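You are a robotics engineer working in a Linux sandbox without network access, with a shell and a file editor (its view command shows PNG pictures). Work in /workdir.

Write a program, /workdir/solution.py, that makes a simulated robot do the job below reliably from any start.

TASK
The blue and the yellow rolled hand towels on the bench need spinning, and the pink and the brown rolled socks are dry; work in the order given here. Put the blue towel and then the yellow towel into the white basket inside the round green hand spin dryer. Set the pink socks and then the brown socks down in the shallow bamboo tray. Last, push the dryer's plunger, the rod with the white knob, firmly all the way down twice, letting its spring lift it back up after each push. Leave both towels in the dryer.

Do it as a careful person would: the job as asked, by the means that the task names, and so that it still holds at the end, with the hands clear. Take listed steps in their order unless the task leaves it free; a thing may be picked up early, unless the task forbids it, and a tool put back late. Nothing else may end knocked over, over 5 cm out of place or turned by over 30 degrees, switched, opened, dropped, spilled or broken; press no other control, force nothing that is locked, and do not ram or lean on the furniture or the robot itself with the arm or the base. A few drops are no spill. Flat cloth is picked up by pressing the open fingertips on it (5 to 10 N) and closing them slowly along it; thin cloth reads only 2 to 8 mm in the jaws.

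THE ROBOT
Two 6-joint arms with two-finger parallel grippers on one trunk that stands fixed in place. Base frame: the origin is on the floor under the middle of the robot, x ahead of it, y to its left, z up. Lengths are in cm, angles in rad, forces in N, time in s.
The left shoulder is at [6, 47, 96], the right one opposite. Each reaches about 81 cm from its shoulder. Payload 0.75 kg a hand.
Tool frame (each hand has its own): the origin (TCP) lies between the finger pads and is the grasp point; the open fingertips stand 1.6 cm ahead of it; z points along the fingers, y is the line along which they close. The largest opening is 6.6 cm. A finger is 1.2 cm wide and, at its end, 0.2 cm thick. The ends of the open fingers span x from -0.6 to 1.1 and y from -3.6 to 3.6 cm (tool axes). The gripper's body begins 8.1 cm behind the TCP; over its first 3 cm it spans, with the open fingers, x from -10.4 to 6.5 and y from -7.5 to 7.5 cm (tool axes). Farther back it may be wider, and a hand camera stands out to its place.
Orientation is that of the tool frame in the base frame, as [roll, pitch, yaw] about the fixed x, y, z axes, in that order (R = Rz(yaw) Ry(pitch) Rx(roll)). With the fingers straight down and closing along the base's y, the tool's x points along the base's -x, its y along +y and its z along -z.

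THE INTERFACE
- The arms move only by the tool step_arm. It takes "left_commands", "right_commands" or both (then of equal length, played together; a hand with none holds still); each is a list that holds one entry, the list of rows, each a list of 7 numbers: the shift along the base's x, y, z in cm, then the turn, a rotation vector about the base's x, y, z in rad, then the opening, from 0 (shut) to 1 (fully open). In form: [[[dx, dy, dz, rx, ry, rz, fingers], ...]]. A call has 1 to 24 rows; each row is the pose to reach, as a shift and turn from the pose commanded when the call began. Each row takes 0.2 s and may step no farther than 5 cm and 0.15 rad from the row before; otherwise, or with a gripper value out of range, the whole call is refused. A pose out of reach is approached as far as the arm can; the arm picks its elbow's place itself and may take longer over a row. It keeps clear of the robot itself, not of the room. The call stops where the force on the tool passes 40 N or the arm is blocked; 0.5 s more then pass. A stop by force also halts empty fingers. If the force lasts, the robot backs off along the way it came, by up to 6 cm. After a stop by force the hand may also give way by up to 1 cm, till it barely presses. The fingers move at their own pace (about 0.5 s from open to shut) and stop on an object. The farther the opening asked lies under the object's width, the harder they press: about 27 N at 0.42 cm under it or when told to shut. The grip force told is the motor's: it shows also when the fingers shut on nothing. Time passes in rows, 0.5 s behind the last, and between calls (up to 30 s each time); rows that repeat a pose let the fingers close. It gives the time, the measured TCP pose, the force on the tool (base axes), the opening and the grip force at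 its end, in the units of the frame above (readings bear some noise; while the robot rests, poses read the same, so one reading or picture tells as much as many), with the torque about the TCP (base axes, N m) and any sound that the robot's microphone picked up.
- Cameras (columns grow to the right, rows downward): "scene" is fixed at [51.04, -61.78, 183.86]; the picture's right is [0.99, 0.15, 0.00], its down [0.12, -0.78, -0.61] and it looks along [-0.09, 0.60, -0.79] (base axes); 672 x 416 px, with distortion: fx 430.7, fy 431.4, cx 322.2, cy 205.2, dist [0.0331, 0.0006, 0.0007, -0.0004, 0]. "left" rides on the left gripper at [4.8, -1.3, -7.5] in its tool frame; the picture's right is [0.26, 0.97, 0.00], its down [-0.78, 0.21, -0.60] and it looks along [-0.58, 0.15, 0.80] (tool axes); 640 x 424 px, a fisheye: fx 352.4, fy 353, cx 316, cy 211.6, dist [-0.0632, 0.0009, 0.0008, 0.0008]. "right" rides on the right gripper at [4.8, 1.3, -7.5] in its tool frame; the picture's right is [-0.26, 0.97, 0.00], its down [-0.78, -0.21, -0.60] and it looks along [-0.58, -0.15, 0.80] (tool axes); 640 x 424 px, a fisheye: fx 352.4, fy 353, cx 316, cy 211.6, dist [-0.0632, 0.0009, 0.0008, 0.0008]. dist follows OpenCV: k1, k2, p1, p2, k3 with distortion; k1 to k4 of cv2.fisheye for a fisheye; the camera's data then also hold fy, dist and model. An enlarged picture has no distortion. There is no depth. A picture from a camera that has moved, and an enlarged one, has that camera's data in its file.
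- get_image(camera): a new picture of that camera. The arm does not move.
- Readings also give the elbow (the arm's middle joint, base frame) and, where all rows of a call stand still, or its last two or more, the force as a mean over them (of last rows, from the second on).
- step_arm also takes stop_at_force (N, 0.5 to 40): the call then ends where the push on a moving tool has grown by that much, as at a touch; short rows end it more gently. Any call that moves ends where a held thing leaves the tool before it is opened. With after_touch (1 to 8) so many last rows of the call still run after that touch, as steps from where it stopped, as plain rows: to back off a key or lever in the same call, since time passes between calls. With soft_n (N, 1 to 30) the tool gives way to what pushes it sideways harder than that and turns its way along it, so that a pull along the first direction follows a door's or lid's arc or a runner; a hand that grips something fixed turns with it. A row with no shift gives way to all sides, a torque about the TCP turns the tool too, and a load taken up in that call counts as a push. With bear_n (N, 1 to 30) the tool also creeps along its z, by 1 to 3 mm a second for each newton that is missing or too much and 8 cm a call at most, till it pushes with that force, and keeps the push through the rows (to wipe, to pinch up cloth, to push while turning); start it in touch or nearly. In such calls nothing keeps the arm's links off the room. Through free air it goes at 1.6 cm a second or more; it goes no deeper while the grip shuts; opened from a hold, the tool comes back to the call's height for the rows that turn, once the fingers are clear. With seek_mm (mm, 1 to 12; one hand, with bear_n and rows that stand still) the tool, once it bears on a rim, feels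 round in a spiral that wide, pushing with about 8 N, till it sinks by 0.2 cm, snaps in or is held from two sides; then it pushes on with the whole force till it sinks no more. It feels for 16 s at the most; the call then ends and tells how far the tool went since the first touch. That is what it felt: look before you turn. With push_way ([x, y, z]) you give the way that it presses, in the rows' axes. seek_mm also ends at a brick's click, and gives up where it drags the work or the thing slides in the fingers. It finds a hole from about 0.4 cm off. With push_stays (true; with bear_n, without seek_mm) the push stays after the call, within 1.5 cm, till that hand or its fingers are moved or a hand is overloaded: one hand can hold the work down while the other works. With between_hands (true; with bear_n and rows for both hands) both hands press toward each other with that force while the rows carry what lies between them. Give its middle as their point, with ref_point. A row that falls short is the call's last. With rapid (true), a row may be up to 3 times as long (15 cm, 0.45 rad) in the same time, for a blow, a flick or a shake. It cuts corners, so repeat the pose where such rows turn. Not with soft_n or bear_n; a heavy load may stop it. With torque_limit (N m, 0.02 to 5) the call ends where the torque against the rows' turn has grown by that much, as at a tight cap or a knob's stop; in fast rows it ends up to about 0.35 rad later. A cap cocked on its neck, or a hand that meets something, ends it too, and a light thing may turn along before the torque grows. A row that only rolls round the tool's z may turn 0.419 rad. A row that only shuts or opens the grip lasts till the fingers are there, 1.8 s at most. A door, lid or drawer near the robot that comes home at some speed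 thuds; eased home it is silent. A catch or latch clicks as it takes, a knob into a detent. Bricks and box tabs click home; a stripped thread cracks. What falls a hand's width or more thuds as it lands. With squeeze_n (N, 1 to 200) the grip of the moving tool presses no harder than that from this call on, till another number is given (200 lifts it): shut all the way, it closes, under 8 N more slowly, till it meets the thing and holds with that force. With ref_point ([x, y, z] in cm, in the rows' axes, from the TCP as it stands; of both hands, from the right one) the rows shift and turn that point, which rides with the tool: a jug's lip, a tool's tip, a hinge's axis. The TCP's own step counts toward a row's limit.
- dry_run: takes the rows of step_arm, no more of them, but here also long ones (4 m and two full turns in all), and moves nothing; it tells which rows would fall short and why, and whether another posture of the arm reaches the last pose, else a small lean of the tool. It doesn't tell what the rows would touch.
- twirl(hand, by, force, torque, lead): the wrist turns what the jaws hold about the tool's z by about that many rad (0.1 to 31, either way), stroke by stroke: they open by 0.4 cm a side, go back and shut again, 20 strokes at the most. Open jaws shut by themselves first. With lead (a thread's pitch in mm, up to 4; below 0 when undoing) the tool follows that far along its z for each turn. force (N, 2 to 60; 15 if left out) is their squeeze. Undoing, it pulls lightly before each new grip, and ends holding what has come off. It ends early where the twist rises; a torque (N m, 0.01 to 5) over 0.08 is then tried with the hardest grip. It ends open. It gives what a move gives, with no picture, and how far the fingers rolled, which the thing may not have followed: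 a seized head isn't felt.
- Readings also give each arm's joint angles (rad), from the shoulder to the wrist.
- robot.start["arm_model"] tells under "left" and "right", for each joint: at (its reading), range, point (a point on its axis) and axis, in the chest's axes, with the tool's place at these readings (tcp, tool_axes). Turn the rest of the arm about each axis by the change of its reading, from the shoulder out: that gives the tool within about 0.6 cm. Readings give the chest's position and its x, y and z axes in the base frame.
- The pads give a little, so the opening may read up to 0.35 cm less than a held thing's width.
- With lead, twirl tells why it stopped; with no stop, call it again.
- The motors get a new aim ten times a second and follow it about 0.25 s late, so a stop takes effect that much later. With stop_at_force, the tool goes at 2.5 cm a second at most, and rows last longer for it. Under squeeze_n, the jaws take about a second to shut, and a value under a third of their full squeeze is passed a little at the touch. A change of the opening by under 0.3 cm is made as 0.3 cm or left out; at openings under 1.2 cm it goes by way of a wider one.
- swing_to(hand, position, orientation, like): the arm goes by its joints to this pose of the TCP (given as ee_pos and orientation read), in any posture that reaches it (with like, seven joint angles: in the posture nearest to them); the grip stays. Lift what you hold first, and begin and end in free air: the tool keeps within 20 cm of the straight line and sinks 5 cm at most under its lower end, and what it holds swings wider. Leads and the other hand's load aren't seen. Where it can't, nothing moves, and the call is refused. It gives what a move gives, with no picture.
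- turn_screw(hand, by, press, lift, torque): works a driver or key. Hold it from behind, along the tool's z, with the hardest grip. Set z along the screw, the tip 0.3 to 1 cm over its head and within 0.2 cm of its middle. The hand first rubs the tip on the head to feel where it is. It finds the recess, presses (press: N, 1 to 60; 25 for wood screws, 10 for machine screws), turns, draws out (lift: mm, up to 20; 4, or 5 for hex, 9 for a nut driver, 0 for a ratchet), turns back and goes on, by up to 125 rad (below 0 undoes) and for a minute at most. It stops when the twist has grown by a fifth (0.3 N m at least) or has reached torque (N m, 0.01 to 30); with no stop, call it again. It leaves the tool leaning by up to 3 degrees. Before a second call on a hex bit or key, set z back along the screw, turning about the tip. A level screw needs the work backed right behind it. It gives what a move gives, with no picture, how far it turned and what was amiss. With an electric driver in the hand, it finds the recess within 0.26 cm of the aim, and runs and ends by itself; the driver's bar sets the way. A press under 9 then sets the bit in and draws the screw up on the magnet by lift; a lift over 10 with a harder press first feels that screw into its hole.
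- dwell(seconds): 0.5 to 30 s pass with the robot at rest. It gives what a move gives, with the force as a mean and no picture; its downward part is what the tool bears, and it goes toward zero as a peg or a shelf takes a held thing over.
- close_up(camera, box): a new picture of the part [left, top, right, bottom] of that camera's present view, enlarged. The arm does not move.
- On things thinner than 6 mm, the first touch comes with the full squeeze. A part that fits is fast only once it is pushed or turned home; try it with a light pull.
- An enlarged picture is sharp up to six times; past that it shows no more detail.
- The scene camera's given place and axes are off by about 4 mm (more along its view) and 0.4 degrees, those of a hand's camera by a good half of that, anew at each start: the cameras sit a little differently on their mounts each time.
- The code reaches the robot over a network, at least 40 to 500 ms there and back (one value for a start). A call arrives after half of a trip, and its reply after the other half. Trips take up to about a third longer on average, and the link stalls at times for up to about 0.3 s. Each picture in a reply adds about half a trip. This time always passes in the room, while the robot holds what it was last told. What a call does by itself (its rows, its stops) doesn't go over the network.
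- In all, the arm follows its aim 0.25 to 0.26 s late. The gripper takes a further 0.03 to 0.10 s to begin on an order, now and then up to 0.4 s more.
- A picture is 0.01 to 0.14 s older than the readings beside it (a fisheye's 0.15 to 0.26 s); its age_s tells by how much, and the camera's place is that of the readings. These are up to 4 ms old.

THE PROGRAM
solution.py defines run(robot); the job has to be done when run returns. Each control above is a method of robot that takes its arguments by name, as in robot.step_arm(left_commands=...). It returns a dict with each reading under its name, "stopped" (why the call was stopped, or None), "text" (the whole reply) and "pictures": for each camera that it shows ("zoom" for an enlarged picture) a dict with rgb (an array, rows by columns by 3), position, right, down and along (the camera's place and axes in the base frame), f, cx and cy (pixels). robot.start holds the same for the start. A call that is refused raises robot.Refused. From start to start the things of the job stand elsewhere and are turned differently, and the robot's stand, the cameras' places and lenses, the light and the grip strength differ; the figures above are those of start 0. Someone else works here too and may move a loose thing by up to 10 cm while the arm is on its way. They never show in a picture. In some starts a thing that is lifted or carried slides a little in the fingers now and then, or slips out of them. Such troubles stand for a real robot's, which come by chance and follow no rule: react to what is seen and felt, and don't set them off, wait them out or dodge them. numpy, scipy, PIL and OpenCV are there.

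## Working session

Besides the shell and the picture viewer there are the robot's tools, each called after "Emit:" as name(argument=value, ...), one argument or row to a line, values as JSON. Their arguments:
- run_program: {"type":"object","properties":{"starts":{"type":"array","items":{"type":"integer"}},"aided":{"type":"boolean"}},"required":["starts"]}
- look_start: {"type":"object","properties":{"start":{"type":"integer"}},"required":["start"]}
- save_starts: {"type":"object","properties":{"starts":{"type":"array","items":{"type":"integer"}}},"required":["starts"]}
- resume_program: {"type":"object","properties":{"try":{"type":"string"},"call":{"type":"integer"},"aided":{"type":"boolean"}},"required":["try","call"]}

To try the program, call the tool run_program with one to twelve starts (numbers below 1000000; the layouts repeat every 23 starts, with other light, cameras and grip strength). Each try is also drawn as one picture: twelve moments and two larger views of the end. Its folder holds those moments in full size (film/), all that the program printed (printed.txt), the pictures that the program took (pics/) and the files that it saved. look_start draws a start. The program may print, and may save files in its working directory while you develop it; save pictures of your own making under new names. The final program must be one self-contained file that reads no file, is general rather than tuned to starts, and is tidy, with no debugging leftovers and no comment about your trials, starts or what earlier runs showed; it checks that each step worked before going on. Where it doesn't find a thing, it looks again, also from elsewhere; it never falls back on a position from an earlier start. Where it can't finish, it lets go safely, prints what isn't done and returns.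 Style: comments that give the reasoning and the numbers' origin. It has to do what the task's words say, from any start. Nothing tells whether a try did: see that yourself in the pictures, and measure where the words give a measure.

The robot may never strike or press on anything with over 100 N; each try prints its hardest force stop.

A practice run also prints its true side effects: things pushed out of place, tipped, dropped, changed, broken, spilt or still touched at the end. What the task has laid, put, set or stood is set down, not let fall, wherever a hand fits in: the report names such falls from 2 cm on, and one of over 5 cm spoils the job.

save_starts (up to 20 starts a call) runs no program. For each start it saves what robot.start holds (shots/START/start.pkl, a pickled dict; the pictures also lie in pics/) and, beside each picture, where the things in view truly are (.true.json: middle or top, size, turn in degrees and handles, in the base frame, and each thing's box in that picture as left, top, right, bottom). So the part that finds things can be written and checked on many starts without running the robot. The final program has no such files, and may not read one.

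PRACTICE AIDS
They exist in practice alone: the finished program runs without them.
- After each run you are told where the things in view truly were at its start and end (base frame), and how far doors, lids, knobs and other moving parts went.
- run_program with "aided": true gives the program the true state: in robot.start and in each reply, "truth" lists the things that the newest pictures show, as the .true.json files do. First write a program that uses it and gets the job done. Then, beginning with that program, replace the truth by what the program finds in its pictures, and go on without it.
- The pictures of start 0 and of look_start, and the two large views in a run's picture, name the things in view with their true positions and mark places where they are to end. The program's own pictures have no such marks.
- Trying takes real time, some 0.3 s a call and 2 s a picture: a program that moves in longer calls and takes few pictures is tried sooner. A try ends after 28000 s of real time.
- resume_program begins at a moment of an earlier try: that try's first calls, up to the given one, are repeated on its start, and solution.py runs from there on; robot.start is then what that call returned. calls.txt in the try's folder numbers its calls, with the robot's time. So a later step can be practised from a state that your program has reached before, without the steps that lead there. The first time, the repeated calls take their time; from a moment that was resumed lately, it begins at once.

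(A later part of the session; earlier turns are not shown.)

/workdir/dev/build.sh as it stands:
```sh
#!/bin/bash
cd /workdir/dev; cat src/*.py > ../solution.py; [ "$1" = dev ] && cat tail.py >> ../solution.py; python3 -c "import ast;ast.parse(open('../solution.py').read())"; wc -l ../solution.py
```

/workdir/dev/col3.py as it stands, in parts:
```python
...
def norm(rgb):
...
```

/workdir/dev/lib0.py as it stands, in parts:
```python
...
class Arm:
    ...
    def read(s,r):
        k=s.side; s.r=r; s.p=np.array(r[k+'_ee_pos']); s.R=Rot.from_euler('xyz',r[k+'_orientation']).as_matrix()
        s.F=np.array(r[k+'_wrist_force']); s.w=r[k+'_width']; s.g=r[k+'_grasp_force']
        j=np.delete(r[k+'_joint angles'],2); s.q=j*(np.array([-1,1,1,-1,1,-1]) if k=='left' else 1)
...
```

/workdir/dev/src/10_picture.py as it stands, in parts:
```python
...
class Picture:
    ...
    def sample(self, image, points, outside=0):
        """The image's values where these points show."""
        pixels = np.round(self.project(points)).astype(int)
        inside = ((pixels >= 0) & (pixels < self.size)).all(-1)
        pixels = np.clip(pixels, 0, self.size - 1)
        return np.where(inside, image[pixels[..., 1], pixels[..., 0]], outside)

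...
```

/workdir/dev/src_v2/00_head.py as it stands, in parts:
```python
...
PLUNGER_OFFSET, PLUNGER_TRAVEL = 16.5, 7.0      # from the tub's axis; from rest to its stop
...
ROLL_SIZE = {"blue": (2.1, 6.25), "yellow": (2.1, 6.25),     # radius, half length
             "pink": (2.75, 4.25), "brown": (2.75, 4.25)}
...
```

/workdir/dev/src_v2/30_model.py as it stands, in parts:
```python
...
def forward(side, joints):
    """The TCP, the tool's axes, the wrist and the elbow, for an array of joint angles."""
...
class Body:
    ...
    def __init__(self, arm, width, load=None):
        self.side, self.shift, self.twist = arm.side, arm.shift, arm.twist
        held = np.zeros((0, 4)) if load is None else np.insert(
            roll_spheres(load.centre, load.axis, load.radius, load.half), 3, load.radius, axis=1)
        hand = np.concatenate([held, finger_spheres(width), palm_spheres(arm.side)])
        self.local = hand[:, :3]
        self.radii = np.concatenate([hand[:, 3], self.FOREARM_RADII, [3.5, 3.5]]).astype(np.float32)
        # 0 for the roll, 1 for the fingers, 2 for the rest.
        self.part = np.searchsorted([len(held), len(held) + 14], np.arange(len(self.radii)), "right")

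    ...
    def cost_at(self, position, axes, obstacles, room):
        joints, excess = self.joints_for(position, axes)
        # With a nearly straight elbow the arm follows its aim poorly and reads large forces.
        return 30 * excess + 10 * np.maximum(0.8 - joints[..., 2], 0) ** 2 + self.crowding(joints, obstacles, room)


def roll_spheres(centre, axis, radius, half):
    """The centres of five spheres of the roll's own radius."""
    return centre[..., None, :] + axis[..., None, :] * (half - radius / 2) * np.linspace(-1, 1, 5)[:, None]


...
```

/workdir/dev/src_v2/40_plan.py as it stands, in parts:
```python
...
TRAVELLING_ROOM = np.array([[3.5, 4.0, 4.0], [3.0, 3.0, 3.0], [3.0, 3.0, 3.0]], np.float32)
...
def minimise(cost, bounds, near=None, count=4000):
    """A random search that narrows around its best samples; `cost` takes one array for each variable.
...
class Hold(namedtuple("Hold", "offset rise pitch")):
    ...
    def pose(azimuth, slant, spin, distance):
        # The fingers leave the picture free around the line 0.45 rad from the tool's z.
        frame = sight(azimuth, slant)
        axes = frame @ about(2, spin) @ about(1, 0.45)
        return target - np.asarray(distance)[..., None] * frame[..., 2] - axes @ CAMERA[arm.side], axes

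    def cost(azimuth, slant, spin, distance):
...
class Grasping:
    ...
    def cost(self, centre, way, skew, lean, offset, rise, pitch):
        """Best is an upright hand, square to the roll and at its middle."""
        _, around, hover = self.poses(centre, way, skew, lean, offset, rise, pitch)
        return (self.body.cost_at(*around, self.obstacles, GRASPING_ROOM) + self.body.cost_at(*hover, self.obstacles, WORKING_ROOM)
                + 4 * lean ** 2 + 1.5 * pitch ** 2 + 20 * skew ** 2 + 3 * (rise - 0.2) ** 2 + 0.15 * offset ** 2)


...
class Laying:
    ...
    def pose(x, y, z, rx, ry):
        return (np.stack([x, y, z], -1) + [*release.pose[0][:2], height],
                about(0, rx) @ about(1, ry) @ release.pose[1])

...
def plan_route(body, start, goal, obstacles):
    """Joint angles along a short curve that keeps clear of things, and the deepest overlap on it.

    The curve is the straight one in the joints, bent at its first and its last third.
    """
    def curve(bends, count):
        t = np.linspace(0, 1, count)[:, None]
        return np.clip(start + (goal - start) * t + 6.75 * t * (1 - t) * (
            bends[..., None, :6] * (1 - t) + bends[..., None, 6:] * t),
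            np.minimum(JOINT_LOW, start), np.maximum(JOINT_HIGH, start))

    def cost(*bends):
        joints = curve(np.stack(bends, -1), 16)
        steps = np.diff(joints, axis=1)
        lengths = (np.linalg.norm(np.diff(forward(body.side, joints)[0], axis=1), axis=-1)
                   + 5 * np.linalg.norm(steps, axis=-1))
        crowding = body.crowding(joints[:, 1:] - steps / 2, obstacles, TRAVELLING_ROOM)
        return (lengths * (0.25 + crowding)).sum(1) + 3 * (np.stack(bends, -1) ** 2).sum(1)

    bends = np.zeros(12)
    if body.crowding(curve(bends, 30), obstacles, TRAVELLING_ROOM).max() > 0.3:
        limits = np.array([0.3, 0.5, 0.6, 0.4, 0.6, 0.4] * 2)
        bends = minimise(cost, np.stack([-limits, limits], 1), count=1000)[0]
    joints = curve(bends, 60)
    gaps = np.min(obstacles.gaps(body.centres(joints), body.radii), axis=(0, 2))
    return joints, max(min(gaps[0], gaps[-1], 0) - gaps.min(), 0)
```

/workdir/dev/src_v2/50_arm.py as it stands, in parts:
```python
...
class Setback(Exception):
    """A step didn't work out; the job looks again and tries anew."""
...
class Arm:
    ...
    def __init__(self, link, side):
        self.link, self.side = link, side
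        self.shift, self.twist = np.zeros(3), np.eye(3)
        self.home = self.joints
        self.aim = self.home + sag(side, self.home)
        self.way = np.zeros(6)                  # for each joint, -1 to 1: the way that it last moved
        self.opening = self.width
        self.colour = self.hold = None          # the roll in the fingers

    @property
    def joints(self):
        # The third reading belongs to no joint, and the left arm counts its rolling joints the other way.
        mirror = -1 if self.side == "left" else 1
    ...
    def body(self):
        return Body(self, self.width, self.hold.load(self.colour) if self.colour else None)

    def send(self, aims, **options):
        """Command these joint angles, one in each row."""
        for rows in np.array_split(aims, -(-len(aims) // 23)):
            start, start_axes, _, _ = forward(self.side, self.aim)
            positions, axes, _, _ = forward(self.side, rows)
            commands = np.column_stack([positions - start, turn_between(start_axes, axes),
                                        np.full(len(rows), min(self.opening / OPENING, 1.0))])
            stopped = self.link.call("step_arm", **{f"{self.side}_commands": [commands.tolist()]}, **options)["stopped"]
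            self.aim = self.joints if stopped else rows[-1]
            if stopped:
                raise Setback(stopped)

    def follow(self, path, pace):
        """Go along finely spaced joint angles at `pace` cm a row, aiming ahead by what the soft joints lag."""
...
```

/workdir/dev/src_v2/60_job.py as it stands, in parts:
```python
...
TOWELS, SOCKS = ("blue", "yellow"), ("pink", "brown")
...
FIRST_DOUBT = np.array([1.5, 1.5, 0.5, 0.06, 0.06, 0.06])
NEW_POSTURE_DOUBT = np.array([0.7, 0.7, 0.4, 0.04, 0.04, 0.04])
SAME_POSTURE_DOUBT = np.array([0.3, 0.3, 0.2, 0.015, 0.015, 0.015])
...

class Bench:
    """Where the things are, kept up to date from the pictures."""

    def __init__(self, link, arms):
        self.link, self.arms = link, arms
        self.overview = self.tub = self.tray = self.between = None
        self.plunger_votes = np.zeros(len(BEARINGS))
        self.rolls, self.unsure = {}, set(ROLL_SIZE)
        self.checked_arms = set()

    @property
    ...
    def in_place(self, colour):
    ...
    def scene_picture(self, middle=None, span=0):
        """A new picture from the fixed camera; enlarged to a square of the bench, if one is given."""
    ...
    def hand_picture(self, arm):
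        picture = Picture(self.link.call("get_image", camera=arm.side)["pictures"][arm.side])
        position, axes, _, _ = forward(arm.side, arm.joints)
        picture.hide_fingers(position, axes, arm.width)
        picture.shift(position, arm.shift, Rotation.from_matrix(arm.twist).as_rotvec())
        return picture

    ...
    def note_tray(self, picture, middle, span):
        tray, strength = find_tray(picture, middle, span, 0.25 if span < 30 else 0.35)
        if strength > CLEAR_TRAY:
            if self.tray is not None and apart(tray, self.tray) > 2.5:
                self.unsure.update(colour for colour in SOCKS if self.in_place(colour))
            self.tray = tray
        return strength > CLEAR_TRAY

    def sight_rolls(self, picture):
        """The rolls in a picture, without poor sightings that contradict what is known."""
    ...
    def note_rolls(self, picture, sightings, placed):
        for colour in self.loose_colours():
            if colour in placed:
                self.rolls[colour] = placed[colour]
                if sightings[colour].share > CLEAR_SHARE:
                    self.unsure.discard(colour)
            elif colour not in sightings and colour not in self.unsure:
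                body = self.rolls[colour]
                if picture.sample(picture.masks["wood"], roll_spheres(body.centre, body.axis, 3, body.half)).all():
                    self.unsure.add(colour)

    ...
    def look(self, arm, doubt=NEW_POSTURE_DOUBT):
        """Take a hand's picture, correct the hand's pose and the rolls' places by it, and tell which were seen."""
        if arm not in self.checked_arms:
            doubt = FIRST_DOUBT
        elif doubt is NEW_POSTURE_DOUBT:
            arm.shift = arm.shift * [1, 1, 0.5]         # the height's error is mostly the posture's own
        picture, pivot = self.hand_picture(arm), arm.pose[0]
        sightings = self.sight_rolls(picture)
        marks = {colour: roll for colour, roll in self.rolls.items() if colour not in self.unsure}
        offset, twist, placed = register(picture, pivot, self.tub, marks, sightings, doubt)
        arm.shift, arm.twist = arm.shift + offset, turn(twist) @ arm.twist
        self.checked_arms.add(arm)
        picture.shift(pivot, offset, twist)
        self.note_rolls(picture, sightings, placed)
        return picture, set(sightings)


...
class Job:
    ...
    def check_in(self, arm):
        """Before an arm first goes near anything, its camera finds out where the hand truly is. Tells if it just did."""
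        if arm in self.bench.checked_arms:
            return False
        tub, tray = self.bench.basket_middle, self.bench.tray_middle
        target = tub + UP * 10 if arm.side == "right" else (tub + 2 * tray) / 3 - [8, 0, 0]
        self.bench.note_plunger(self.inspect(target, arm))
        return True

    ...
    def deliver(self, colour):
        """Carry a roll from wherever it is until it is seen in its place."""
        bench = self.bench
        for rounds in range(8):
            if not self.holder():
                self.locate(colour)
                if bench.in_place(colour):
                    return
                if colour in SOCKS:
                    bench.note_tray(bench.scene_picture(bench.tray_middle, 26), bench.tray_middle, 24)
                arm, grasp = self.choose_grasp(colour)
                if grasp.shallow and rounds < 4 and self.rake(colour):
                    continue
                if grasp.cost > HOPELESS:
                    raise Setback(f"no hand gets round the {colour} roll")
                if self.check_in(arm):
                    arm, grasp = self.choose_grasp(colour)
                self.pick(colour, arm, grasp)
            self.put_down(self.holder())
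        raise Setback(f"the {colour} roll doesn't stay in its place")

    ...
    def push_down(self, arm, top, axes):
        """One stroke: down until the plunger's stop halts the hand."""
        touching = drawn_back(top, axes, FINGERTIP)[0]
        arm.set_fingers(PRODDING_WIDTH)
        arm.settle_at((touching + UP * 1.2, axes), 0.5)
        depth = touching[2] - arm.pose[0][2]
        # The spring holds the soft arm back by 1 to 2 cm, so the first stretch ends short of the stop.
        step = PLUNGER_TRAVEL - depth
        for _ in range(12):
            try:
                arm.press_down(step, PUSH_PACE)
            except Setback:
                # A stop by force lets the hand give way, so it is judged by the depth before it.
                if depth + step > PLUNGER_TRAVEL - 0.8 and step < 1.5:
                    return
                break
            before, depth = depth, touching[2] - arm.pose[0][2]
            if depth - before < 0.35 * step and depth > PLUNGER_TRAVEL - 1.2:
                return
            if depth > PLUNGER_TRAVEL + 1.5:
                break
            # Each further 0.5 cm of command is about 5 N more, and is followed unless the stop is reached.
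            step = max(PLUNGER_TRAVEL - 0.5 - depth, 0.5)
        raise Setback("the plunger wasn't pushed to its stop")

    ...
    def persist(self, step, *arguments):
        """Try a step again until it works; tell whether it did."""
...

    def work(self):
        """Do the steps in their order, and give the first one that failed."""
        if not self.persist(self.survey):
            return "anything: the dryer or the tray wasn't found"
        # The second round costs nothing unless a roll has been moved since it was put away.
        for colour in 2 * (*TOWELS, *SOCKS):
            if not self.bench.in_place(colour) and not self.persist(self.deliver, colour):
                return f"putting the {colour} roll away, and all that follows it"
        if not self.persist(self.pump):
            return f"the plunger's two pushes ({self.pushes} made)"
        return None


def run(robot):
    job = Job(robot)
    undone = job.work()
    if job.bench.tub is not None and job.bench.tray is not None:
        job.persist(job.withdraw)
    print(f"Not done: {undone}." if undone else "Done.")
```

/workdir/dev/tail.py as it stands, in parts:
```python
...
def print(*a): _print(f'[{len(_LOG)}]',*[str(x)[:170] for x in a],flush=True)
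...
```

```bash
cd /workdir/dev; python3 - <<'E'
p='src/40_plan.py'; s=open(p).read()
a=s.index("    def cost(*bends):"); b=s.index("    joints = curve(bends, 60)")
s=s[:a]+'''    def cost(*bends, count=16):
        joints = curve(np.stack(bends, -1), count)
        lengths = (np.linalg.norm(np.diff(forward(body.side, joints)[0], axis=1), axis=-1)
                   + 5 * np.linalg.norm(np.diff(joints, axis=1), axis=-1))
        crowding = body.crowding(joints, obstacles, TRAVELLING_ROOM)
        return (lengths * (0.25 + (crowding[:, 1:] + crowding[:, :-1]) / 2)).sum(1) + 3 * np.square(bends).sum(0)

    bends = np.zeros(12)
    if body.crowding(curve(bends, 30), obstacles, TRAVELLING_ROOM).max() > 0.3:
        limits = np.array([0.3, 0.5, 0.6, 0.4, 0.6, 0.4] * 2)
        # The search samples each curve coarsely, so its result has to hold up on finer samples.
        options = np.linspace(0, 1, 5)[:, None] * minimise(cost, np.stack([-limits, limits], 1), count=1000)[0]
        bends = options[cost(*options.T, count=60).argmin()]
'''+s[b:]
open(p,'w').write(s)

p='src/30_model.py'; s=open(p).read()
s=s.replace("self.side, self.shift, self.twist = arm.side, arm.shift, arm.twist","self.side, self.shift, self.twist, self.easy_bend = arm.side, arm.shift, arm.twist, arm.easy_bend")
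s=s.replace('''        # With a nearly straight elbow the arm follows its aim poorly and reads large forces.
        return 30 * excess + 10 * np.maximum(0.8 - joints[..., 2], 0) ** 2 + self.crowding(joints, obstacles, room)''','''        straightness = np.maximum(self.easy_bend - joints[..., 2], 0)
        return 30 * excess + 10 * straightness ** 2 + self.crowding(joints, obstacles, room)''')
open(p,'w').write(s)

p='src/50_arm.py'; s=open(p).read()
s=s.replace('''        self.colour = self.hold = None          # the roll in the fingers
''','''        self.colour = self.hold = None          # the roll in the fingers
        self.corrections = []                   # joints, shift and twist from earlier looks
        # The straighter the elbow, the larger a force the joints' friction reads as: 30 N at this angle.
        self.easy_bend = 0.92
''')
s=s.replace('''    def send(self, aims''','''    def recall_correction(self):
        """The readings' error depends on the posture, so the looks from like postures tell most about it."""
        joints, shifts, twists = zip(*self.corrections)
        weights = (0.2 + ((np.array(joints) - self.joints)[:, :5] ** 2).sum(1)) ** -2
        self.shift = np.average(shifts, 0, weights) * [1, 1, 0.5]
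        self.twist = Rotation.from_matrix(twists).mean(weights).as_matrix()

    def send(self, aims''')
s=s.replace('''            if stopped:
                raise Setback(stopped)''','''            if stopped:
                if self.joints[2] < self.easy_bend:
                    self.easy_bend = min(self.easy_bend + 0.1, 1.2)
                raise Setback(stopped)''')
open(p,'w').write(s)

p='src/60_job.py'; s=open(p).read()
s=s.replace("        self.checked_arms = set()\n","")
a=s.index("        if arm not in self.checked_arms:\n            doubt"); b=s.index("        marks = {")
s=s[:a]+'''        if not arm.corrections:
            doubt = FIRST_DOUBT
        elif doubt is NEW_POSTURE_DOUBT:
            arm.recall_correction()
        picture, pivot = self.hand_picture(arm), arm.pose[0]
        sightings = {colour: seen for colour, seen in self.sight_rolls(picture).items()
                     if well_seen(seen.roll.centre, picture.origin)}
'''+s[b:]
s=s.replace('''        self.checked_arms.add(arm)
''','''        if not arm.colour:          # a held roll fills most of the picture
            arm.corrections.append((arm.joints, arm.shift, arm.twist))
''')
s=s.replace("if arm in self.bench.checked_arms:","if arm.corrections:")
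s=s.replace('''class Bench:''','''def well_seen(point, camera):
    """From afar and at a flat angle, a hand's camera can't tell how far off a thing is."""
    distance = np.linalg.norm(point - camera)
    return distance < 20 or distance < min(60, 2.4 * (camera[2] - point[2]))


class Bench:''')
s=s.replace('''                if picture.sample(picture.masks["wood"], roll_spheres(body.centre, body.axis, 3, body.half)).all():''','''                if picture.sample(picture.masks["wood"], roll_spheres(body.centre, body.axis, 3, body.half)).all():''')
s=s.replace("NEW_POSTURE_DOUBT = np.array([0.7, 0.7, 0.4,","NEW_POSTURE_DOUBT = np.array([0.6, 0.6, 0.4,")
open(p,'w').write(s)
E
grep -n checked_arms src/*; grep -n "note_rolls" src/*; cat t10.py
```

```text
src/60_job.py:126:    def note_rolls(self, picture, sightings, placed):
src/60_job.py:143:        self.note_rolls(picture, sightings, {
src/60_job.py:163:        self.note_rolls(picture, sightings, placed)
# offline planning of the whole job on true places
from load import *
import sys,time
class R:
    class Refused(Exception): pass
def setq(job,arm,q):
    m=-1 if arm.side=='left' else 1
    job.link.readings[f'{arm.side}_joint angles']=np.insert(q*[m,1,1,m,1,m],2,0)
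def mg(arm,body,pose,ob,skipload=True):
    q,b=body.joints_for(*pose); g=ob.gaps(body.centres(q),body.radii); k=body.part>0
    return f'(b{b:.1f} r{min(g[0].min(),9):.1f} l{min(g[1].min(),9):.1f} f{min(g[2][k].min(),9):.1f} e{q[2]:.1f})'
def go(job,arm,pose,q=None):
    q=arm.joints_at(pose) if q is None else q; ob=job.bench.obstacles(arm); t=time.time(); path,ov=plan_route(arm.body(),arm.joints,q,ob); b=arm.body()
    g=ob.gaps(b.centres(path),b.radii); setq(job,arm,q); L=np.linalg.norm(np.diff(forward(arm.side,path)[0],axis=0),axis=1).sum()
    return f'>[{g[0].min():.1f},{g[1].min():.1f} OV{ov:.1f} L{L:.0f}]' if ov>0 or g[0].min()<1.2 or L>80 else '>'
for i in map(int,sys.argv[1:]):
    r=R(); r.start=dict(start(i)); job=Job(r); B=job.bench; T=truth(i)
    B.tub=T['tub']; B.tray=np.array([*T['tray'][:2],np.pi/2]); B.plunger_votes[int(round(np.degrees(bearing(T['knob'].centre-T['tub'].centre))))%360]=1
    B.rolls={c:T[c] for c in ROLL_SIZE}; B.unsure=set(); B.note_free_stretch()
    for c in ROLL_SIZE:
      job.relay_cost=RELAY_COST
      for leg in range(3):
        t0=time.time(); o=f'{i} {c[:2]} '
        try:
            arm,g=job.choose_grasp(c); d=np.degrees(g.values)
            o+=f'{time.time()-t0:.0f}s {arm.side[0]} c{g.cost:.0f} k{d[0]:.0f} l{d[1]:.0f} p{d[4]:.0f} o{g.values[2]:.1f} u{g.values[3]:.1f}'+mg(arm,Body(arm,6.6),g.pose,B.obstacles(without=c))
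            oth=job.other(arm)
            if not oth.at_home: o+=go(job,oth,None,oth.home)
            o+=go(job,arm,g.hover); arm.colour,arm.hold=c,g.hold; job.link.readings[arm.side+'_width']=1.5
            s=B.site(c); p=plan_release(arm,c,arm.hold,s,B.obstacles()); kind='put'
            if p.cost>min(job.relayed,HOPELESS):
                rl=plan_relay(arm,job.taker,c,arm.hold,B.between,B.obstacles())
                if rl.cost<HOPELESS and job.relayed+rl.cost<p.cost: kind=f'RELAY({p.cost:.0f})'; p=rl; s=B.between; job.relay_cost*=4
            d=np.degrees(p.values)
            o+=f' |{kind} c{p.cost:.0f} {p.values[0]:.0f},{p.values[1]:.0f} l{d[3]:.0f} p{d[4]:.0f}'+mg(arm,Body(arm,release_width(c)),p.pose,B.obstacles())
            e=plan_entry(arm,p,s.entry,B.obstacles()); o+=go(job,arm,e)+go(job,arm,p.above)
            B.rolls[c]=p.roll; arm.colour=None; job.link.readings[arm.side+'_width']=release_width(c); o+=go(job,arm,e)
            if kind=='put':
                v=plan_view(arm,s.middle,B.tub,B.obstacles()); o+=f' view c{v.cost:.0f} {np.degrees(np.arccos(-v.ray[2])):.0f}'+go(job,arm,v.pose)
        except Setback as e:
            o+=f' SETBACK {e}'
            for a in job.arms: a.colour=None
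            B.rolls.pop(c)
            B.unsure.add(c)
        print(o.replace('  ',' '),flush=True)
        if c in B.unsure or B.in_place(c): break
```

```bash
cd /workdir/dev; python3 - <<'E'
p='src/50_arm.py'; s=open(p).read()
s=s.replace("        self.shift = np.average(shifts, 0, weights) * [1, 1, 0.5]\n","        self.shift = np.average(shifts, 0, weights) * [1, 1, 0.5]       # a picture tells heights least well\n")
open(p,'w').write(s)
E
(python3 t10.py 0 13 17 > o1.txt 2>&1 &  python3 t10.py 11 16 21 22 > o2.txt 2>&1; wait); cat o1.txt o2.txt | cut -c1-230
```

```text
0 bl 3s r c1 k-5 l12 p-39 o0.3 u0.4(b0.0 r4.4 l5.5 f0.3 e0.8)> |put c2 2,-2 l19 p-16(b0.0 r2.5 l9.0 f0.3 e0.9)>>> view c1 21>
0 ye 1s l c0 k0 l-0 p-24 o0.2 u0.2(b0.0 r8.2 l4.3 f0.6 e0.9)>> |RELAY(102) c3 -12,2 l6 p-31(b0.0 r4.2 l4.1 f0.7 e1.2)>>>
0 ye 1s r c2 k1 l-7 p-53 o0.8 u0.2(b0.0 r2.9 l3.3 f0.5 e0.8)>> |put c7 1,3 l-12 p-27(b0.0 r1.4 l0.2 f0.4 e1.2)>>[0.6,3.7 OV0.0 L14]> view c1 21>
0 pi 1s l c0 k-0 l0 p-0 o-0.0 u0.2(b0.0 r9.0 l1.3 f1.3 e1.1)>> |put c1 0,4 l2 p-19(b0.0 r9.0 l1.8 f1.5 e0.9)>>> view c1 22>
0 br 1s l c0 k-0 l-0 p-0 o-0.0 u0.2(b0.0 r9.0 l6.1 f1.3 e1.4)> |put c1 -0,-4 l20 p-11(b0.0 r9.0 l1.0 f0.5 e0.8)>>> view c1 17>
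13 bl 2s l c0 k0 l-0 p-0 o0.0 u0.2(b0.0 r6.1 l4.5 f0.7 e1.4)> |RELAY(10) c2 -12,3 l4 p0(b0.0 r4.7 l4.0 f0.7 e1.6)>>>
13 bl 3s r c1 k-2 l8 p-45 o0.5 u0.2(b0.0 r3.1 l3.2 f0.4 e0.8)>> |put c3 0,3 l-17 p-19(b0.0 r1.9 l7.2 f0.2 e1.6)>>[0.9,7.5 OV0.0 L15]> view c0 14>
13 ye 2s l c0 k0 l-4 p-26 o0.2 u0.2(b0.0 r4.2 l4.9 f0.4 e0.9)>> |RELAY(21) c2 -12,3 l8 p-23(b0.0 r4.7 l4.6 f0.6 e1.8)>>>
13 ye 2s r c1 k-0 l1 p-46 o0.4 u0.2(b0.0 r2.9 l3.4 f0.8 e0.8)>> |put c4 3,-2 l19 p-20(b0.0 r1.9 l0.6 f0.1 e1.5)>>[0.9,2.9 OV0.0 L15]> view c1 20>
13 pi 2s l c0 k-0 l-0 p-0 o-0.0 u0.2(b0.0 r9.0 l6.6 f1.3 e2.3)>> |put c0 0,4 l-11 p0(b0.0 r8.3 l1.9 f1.0 e1.4)>>> view c0 13>
13 br 2s l c0 k0 l-0 p0 o-0.0 u0.2(b0.0 r9.0 l7.9 f1.3 e2.3)> |put c0 -0,-3 l-2 p0(b0.0 r8.4 l1.0 f1.5 e1.4)>>> view c0 10>
17 bl 2s l c0 k0 l-0 p-12 o0.1 u0.2(b0.0 r9.0 l0.9 f0.6 e1.0)> |RELAY(110) c2 -12,-2 l11 p-11(b0.0 r5.3 l3.8 f0.4 e1.3)>>>
17 bl 2s r c2 k1 l-7 p-53 o0.8 u0.2(b0.0 r2.9 l2.4 f0.5 e0.8)>> |put c6 4,0 l17 p-27(b0.0 r1.7 l9.0 f0.2 e1.3)>>[0.5,10.6 OV0.0 L15]> view c1 20>
17 ye 2s l c1 k1 l8 p-41 o0.7 u0.3(b0.0 r9.0 l1.1 f0.4 e0.8)>> |RELAY(94) c2 -12,-2 l-2 p-42(b0.0 r3.6 l3.6 f1.1 e1.4)>>>
17 ye 2s r c2 k2 l-9 p-52 o0.8 u0.2(b0.0 r2.9 l2.5 f0.4 e0.8)>> |put c7 -2,3 l-13 p-26(b0.0 r1.4 l0.2 f0.4 e1.1)>>[0.5,3.6 OV0.0 L15]> view c1 20>
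17 pi 3s l c0 k0 l1 p-5 o0.0 u0.2(b0.0 r9.0 l2.2 f1.2 e1.0)>> |put c1 -0,-4 l9 p-16(b0.0 r9.0 l2.0 f1.1 e0.9)>>> view c1 22>
17 br 2s l c0 k0 l0 p-0 o0.0 u0.2(b0.0 r9.0 l8.0 f1.3 e1.7)> |put c1 -0,3 l-11 p11(b0.0 r9.0 l1.2 f1.0 e0.9)>>> view c0 6>
11 bl 2s l c0 k-1 l5 p-14 o0.3 u0.2(b0.0 r2.9 l2.1 f0.4 e1.7)> |put c5 3,1 l-16 p-27(b0.0 r1.5 l9.0 f0.3 e0.7)>>> view c1 26>
11 ye 2s l c4 k-1 l-34 p1 o0.3 u1.0(b0.0 r2.7 l5.0 f0.0 e0.7)> |put c6 -1,-3 l22 p-25(b0.0 r1.3 l0.4 f0.7 e0.6)>>> view c1 24>
11 pi 2s l c0 k-0 l0 p-0 o-0.0 u0.2(b0.0 r9.0 l4.2 f1.3 e2.0)> |put c0 0,4 l-0 p0(b0.0 r8.3 l1.8 f1.6 e1.2)>>> view c0 17>
11 br 1s l c0 k-0 l-0 p-0 o-0.0 u0.2(b0.0 r9.0 l9.0 f1.3 e2.2)> |put c0 0,-3 l-4 p0(b0.0 r8.2 l0.9 f1.4 e1.1)>>> view c0 13>
16 bl 2s r c1 k-4 l11 p-37 o0.2 u0.4(b0.0 r5.0 l7.4 f0.3 e0.8)> |put c2 3,-2 l19 p-16(b0.0 r2.5 l9.0 f0.3 e1.0)>>> view c1 23>
16 ye 1s l c1 k-1 l6 p-34 o0.3 u0.2(b0.0 r5.8 l4.2 f0.4 e0.9)>> |RELAY(95) c2 -12,2 l-1 p-36(b0.0 r3.4 l3.9 f1.0 e1.1)>>>
16 ye 1s r c2 k2 l-9 p-52 o0.8 u0.2(b0.0 r2.9 l3.4 f0.4 e0.8)>> |put c7 -1,3 l-13 p-27(b0.0 r1.4 l0.2 f0.4 e1.1)>>[0.6,3.8 OV0.0 L15]> view c1 21>
16 pi 2s l c0 k-0 l0 p0 o-0.0 u0.2(b0.0 r9.0 l3.2 f1.3 e1.4)>> |put c1 -0,4 l-1 p-19(b0.0 r9.0 l1.8 f1.5 e0.8)>>> view c1 22>
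16 br 1s l c0 k-0 l0 p0 o0.0 u0.2(b0.0 r9.0 l8.0 f1.3 e1.7)> |put c1 -1,-4 l20 p-12(b0.0 r9.0 l1.0 f0.5 e0.9)>>> view c1 16>
21 bl 2s l c0 k-1 l6 p-2 o0.4 u0.3(b0.0 r5.0 l0.9 f0.4 e2.1)> |put c2 3,1 l-17 p-16(b0.0 r2.2 l9.0 f0.2 e0.7)>>> view c1 20>
21 ye 2s l c0 k0 l3 p-29 o0.3 u0.2(b0.0 r3.0 l8.9 f0.5 e1.1)> |put c3 -2,-3 l18 p-15(b0.0 r1.9 l0.6 f0.1 e0.8)>>[1.1,2.8 OV0.0 L14]> view c1 19>
21 pi 3s l c0 k-0 l0 p0 o-0.0 u0.2(b0.0 r9.0 l3.2 f1.3 e2.4)> |put c0 -0,4 l8 p-0(b0.0 r8.4 l1.6 f1.1 e1.8)>>> view c0 12>
21 br 2s l c0 k0 l-0 p0 o0.0 u0.2(b0.0 r9.0 l4.8 f1.3 e2.3)> |put c0 0,-3 l-2 p0(b0.0 r8.2 l1.0 f1.5 e1.7)>>> view c0 9>
22 bl 2s r c4 k-4 l29 p-16 o0.2 u0.9(b0.0 r2.8 l4.0 f0.0 e0.8)> |put c1 -3,2 l-19 p-13(b0.0 r2.4 l9.0 f0.8 e1.1)>>> view c1 17>
22 ye 1s l c2 k-4 l1 p48 o-0.8 u0.3(b0.0 r9.0 l0.7 f1.2 e0.8)>> |RELAY(134) c1 -12,2 l-6 p45(b0.0 r4.6 l4.6 f1.3 e1.2)>>>
22 ye 2s r c0 k0 l-5 p-30 o0.2 u0.2(b0.0 r3.1 l3.2 f0.4 e0.9)>> |put c2 3,-0 l20 p-13(b0.0 r2.3 l0.7 f0.1 e1.4)>>> view c0 14>
22 pi 2s l c0 k0 l-0 p0 o0.0 u0.2(b0.0 r9.0 l4.0 f1.3 e1.5)>> |put c1 -0,-4 l18 p-9(b0.0 r9.0 l2.2 f0.6 e0.8)>>> view c1 19>
22 br 2s l c0 k-0 l-0 p-0 o-0.0 u0.2(b0.0 r9.0 l3.5 f1.3 e1.6)> |put c0 -0,3 l9 p-5(b0.0 r9.0 l1.0 f1.1 e0.9)>>> view c1 17>
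```

```bash
cd /workdir/dev; sed -i 's|    return f.>\[{g\[0\].min():.1f},{g\[1\].min():.1f} OV|    k=np.unravel_index(g[0].argmin(),g[0].shape); return f'"'"'>[{g[0].min():.1f}@{k[0]}s{k[1]},{g[1].min():.1f} OV|' t10.py; python3 t10.py 17 0 | grep OV | cut -c1-230
```

```text
17 bl 3s r c2 k2 l-10 p-52 o0.8 u0.2(b0.0 r2.9 l2.4 f0.4 e0.8)>> |put c5 2,3 l-16 p-26(b0.0 r1.3 l7.9 f0.3 e1.2)>>[0.5@59s0,10.5 OV0.0 L14]> view c1 15>
17 ye 2s r c2 k3 l-10 p-51 o0.9 u0.3(b0.0 r2.9 l2.3 f0.4 e0.8)>> |put c6 1,-3 l17 p-26(b0.0 r1.4 l0.4 f0.3 e1.0)>>[0.6@59s0,3.1 OV0.0 L15]> view c1 16>
0 ye 2s r c2 k1 l-5 p-53 o0.7 u0.2(b0.0 r2.9 l3.5 f0.6 e0.8)>> |put c6 3,-2 l14 p-28(b0.0 r1.7 l0.0 f0.3 e1.2)>>[0.8@59s0,3.7 OV0.0 L14]> view c1 20>
```

```bash
cd /workdir/dev; python3 - <<'E'
p='src/60_job.py'; s=open(p).read()
s=s.replace('''                if bench.in_place(colour):
                    return
                if colour in SOCKS:
                    bench.note_tray(bench.scene_picture(bench.tray_middle, 26), bench.tray_middle, 24)
''','''                if colour in SOCKS and not bench.in_place(colour):
                    bench.note_tray(bench.scene_picture(bench.tray_middle, 26), bench.tray_middle, 24)
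                if bench.in_place(colour):
                    return
''')
s=s.replace('''                if depth + step > PLUNGER_TRAVEL - 0.8 and step < 1.5:
''','''                if depth + step > PLUNGER_TRAVEL - 0.8 and depth > PLUNGER_TRAVEL / 2:
''')
s=s.replace("step = max(PLUNGER_TRAVEL - 0.5 - depth, 0.5)","step = np.clip(PLUNGER_TRAVEL - 0.5 - depth, 0.5, 1.2)")
a=s.index("    def work(self):")
s=s[:a]+'''    def work(self):
        """Do the steps in their order, and give the first one that failed."""
        bench = self.bench
        if not self.persist(self.survey):
            return "anything: the dryer or the tray wasn't found"
        # The second round costs nothing unless a roll has been moved since it was put away.
        for colour in 2 * (*TOWELS, *SOCKS):
            if not bench.in_place(colour) and not self.persist(self.deliver, colour):
                return f"putting the {colour} roll away, and all that follows it"
        if not self.persist(self.pump):
            return f"the plunger's two pushes ({self.pushes} made)"
        self.persist(bench.glance)
        for colour in ROLL_SIZE:
            if not (colour in bench.unsure or bench.in_place(colour) or self.persist(self.deliver, colour)):
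                return f"putting back the {colour} roll, which has left its place"
        return None


def run(robot):
    job = Job(robot)
    undone = job.work()
    if job.bench.tub is not None and job.bench.tray is not None:
        job.persist(job.withdraw)
    print(f"Not done: {undone}." if undone else "Done.")
'''
open(p,'w').write(s)
E
./build.sh dev
```

```text
1626 ../solution.py
```

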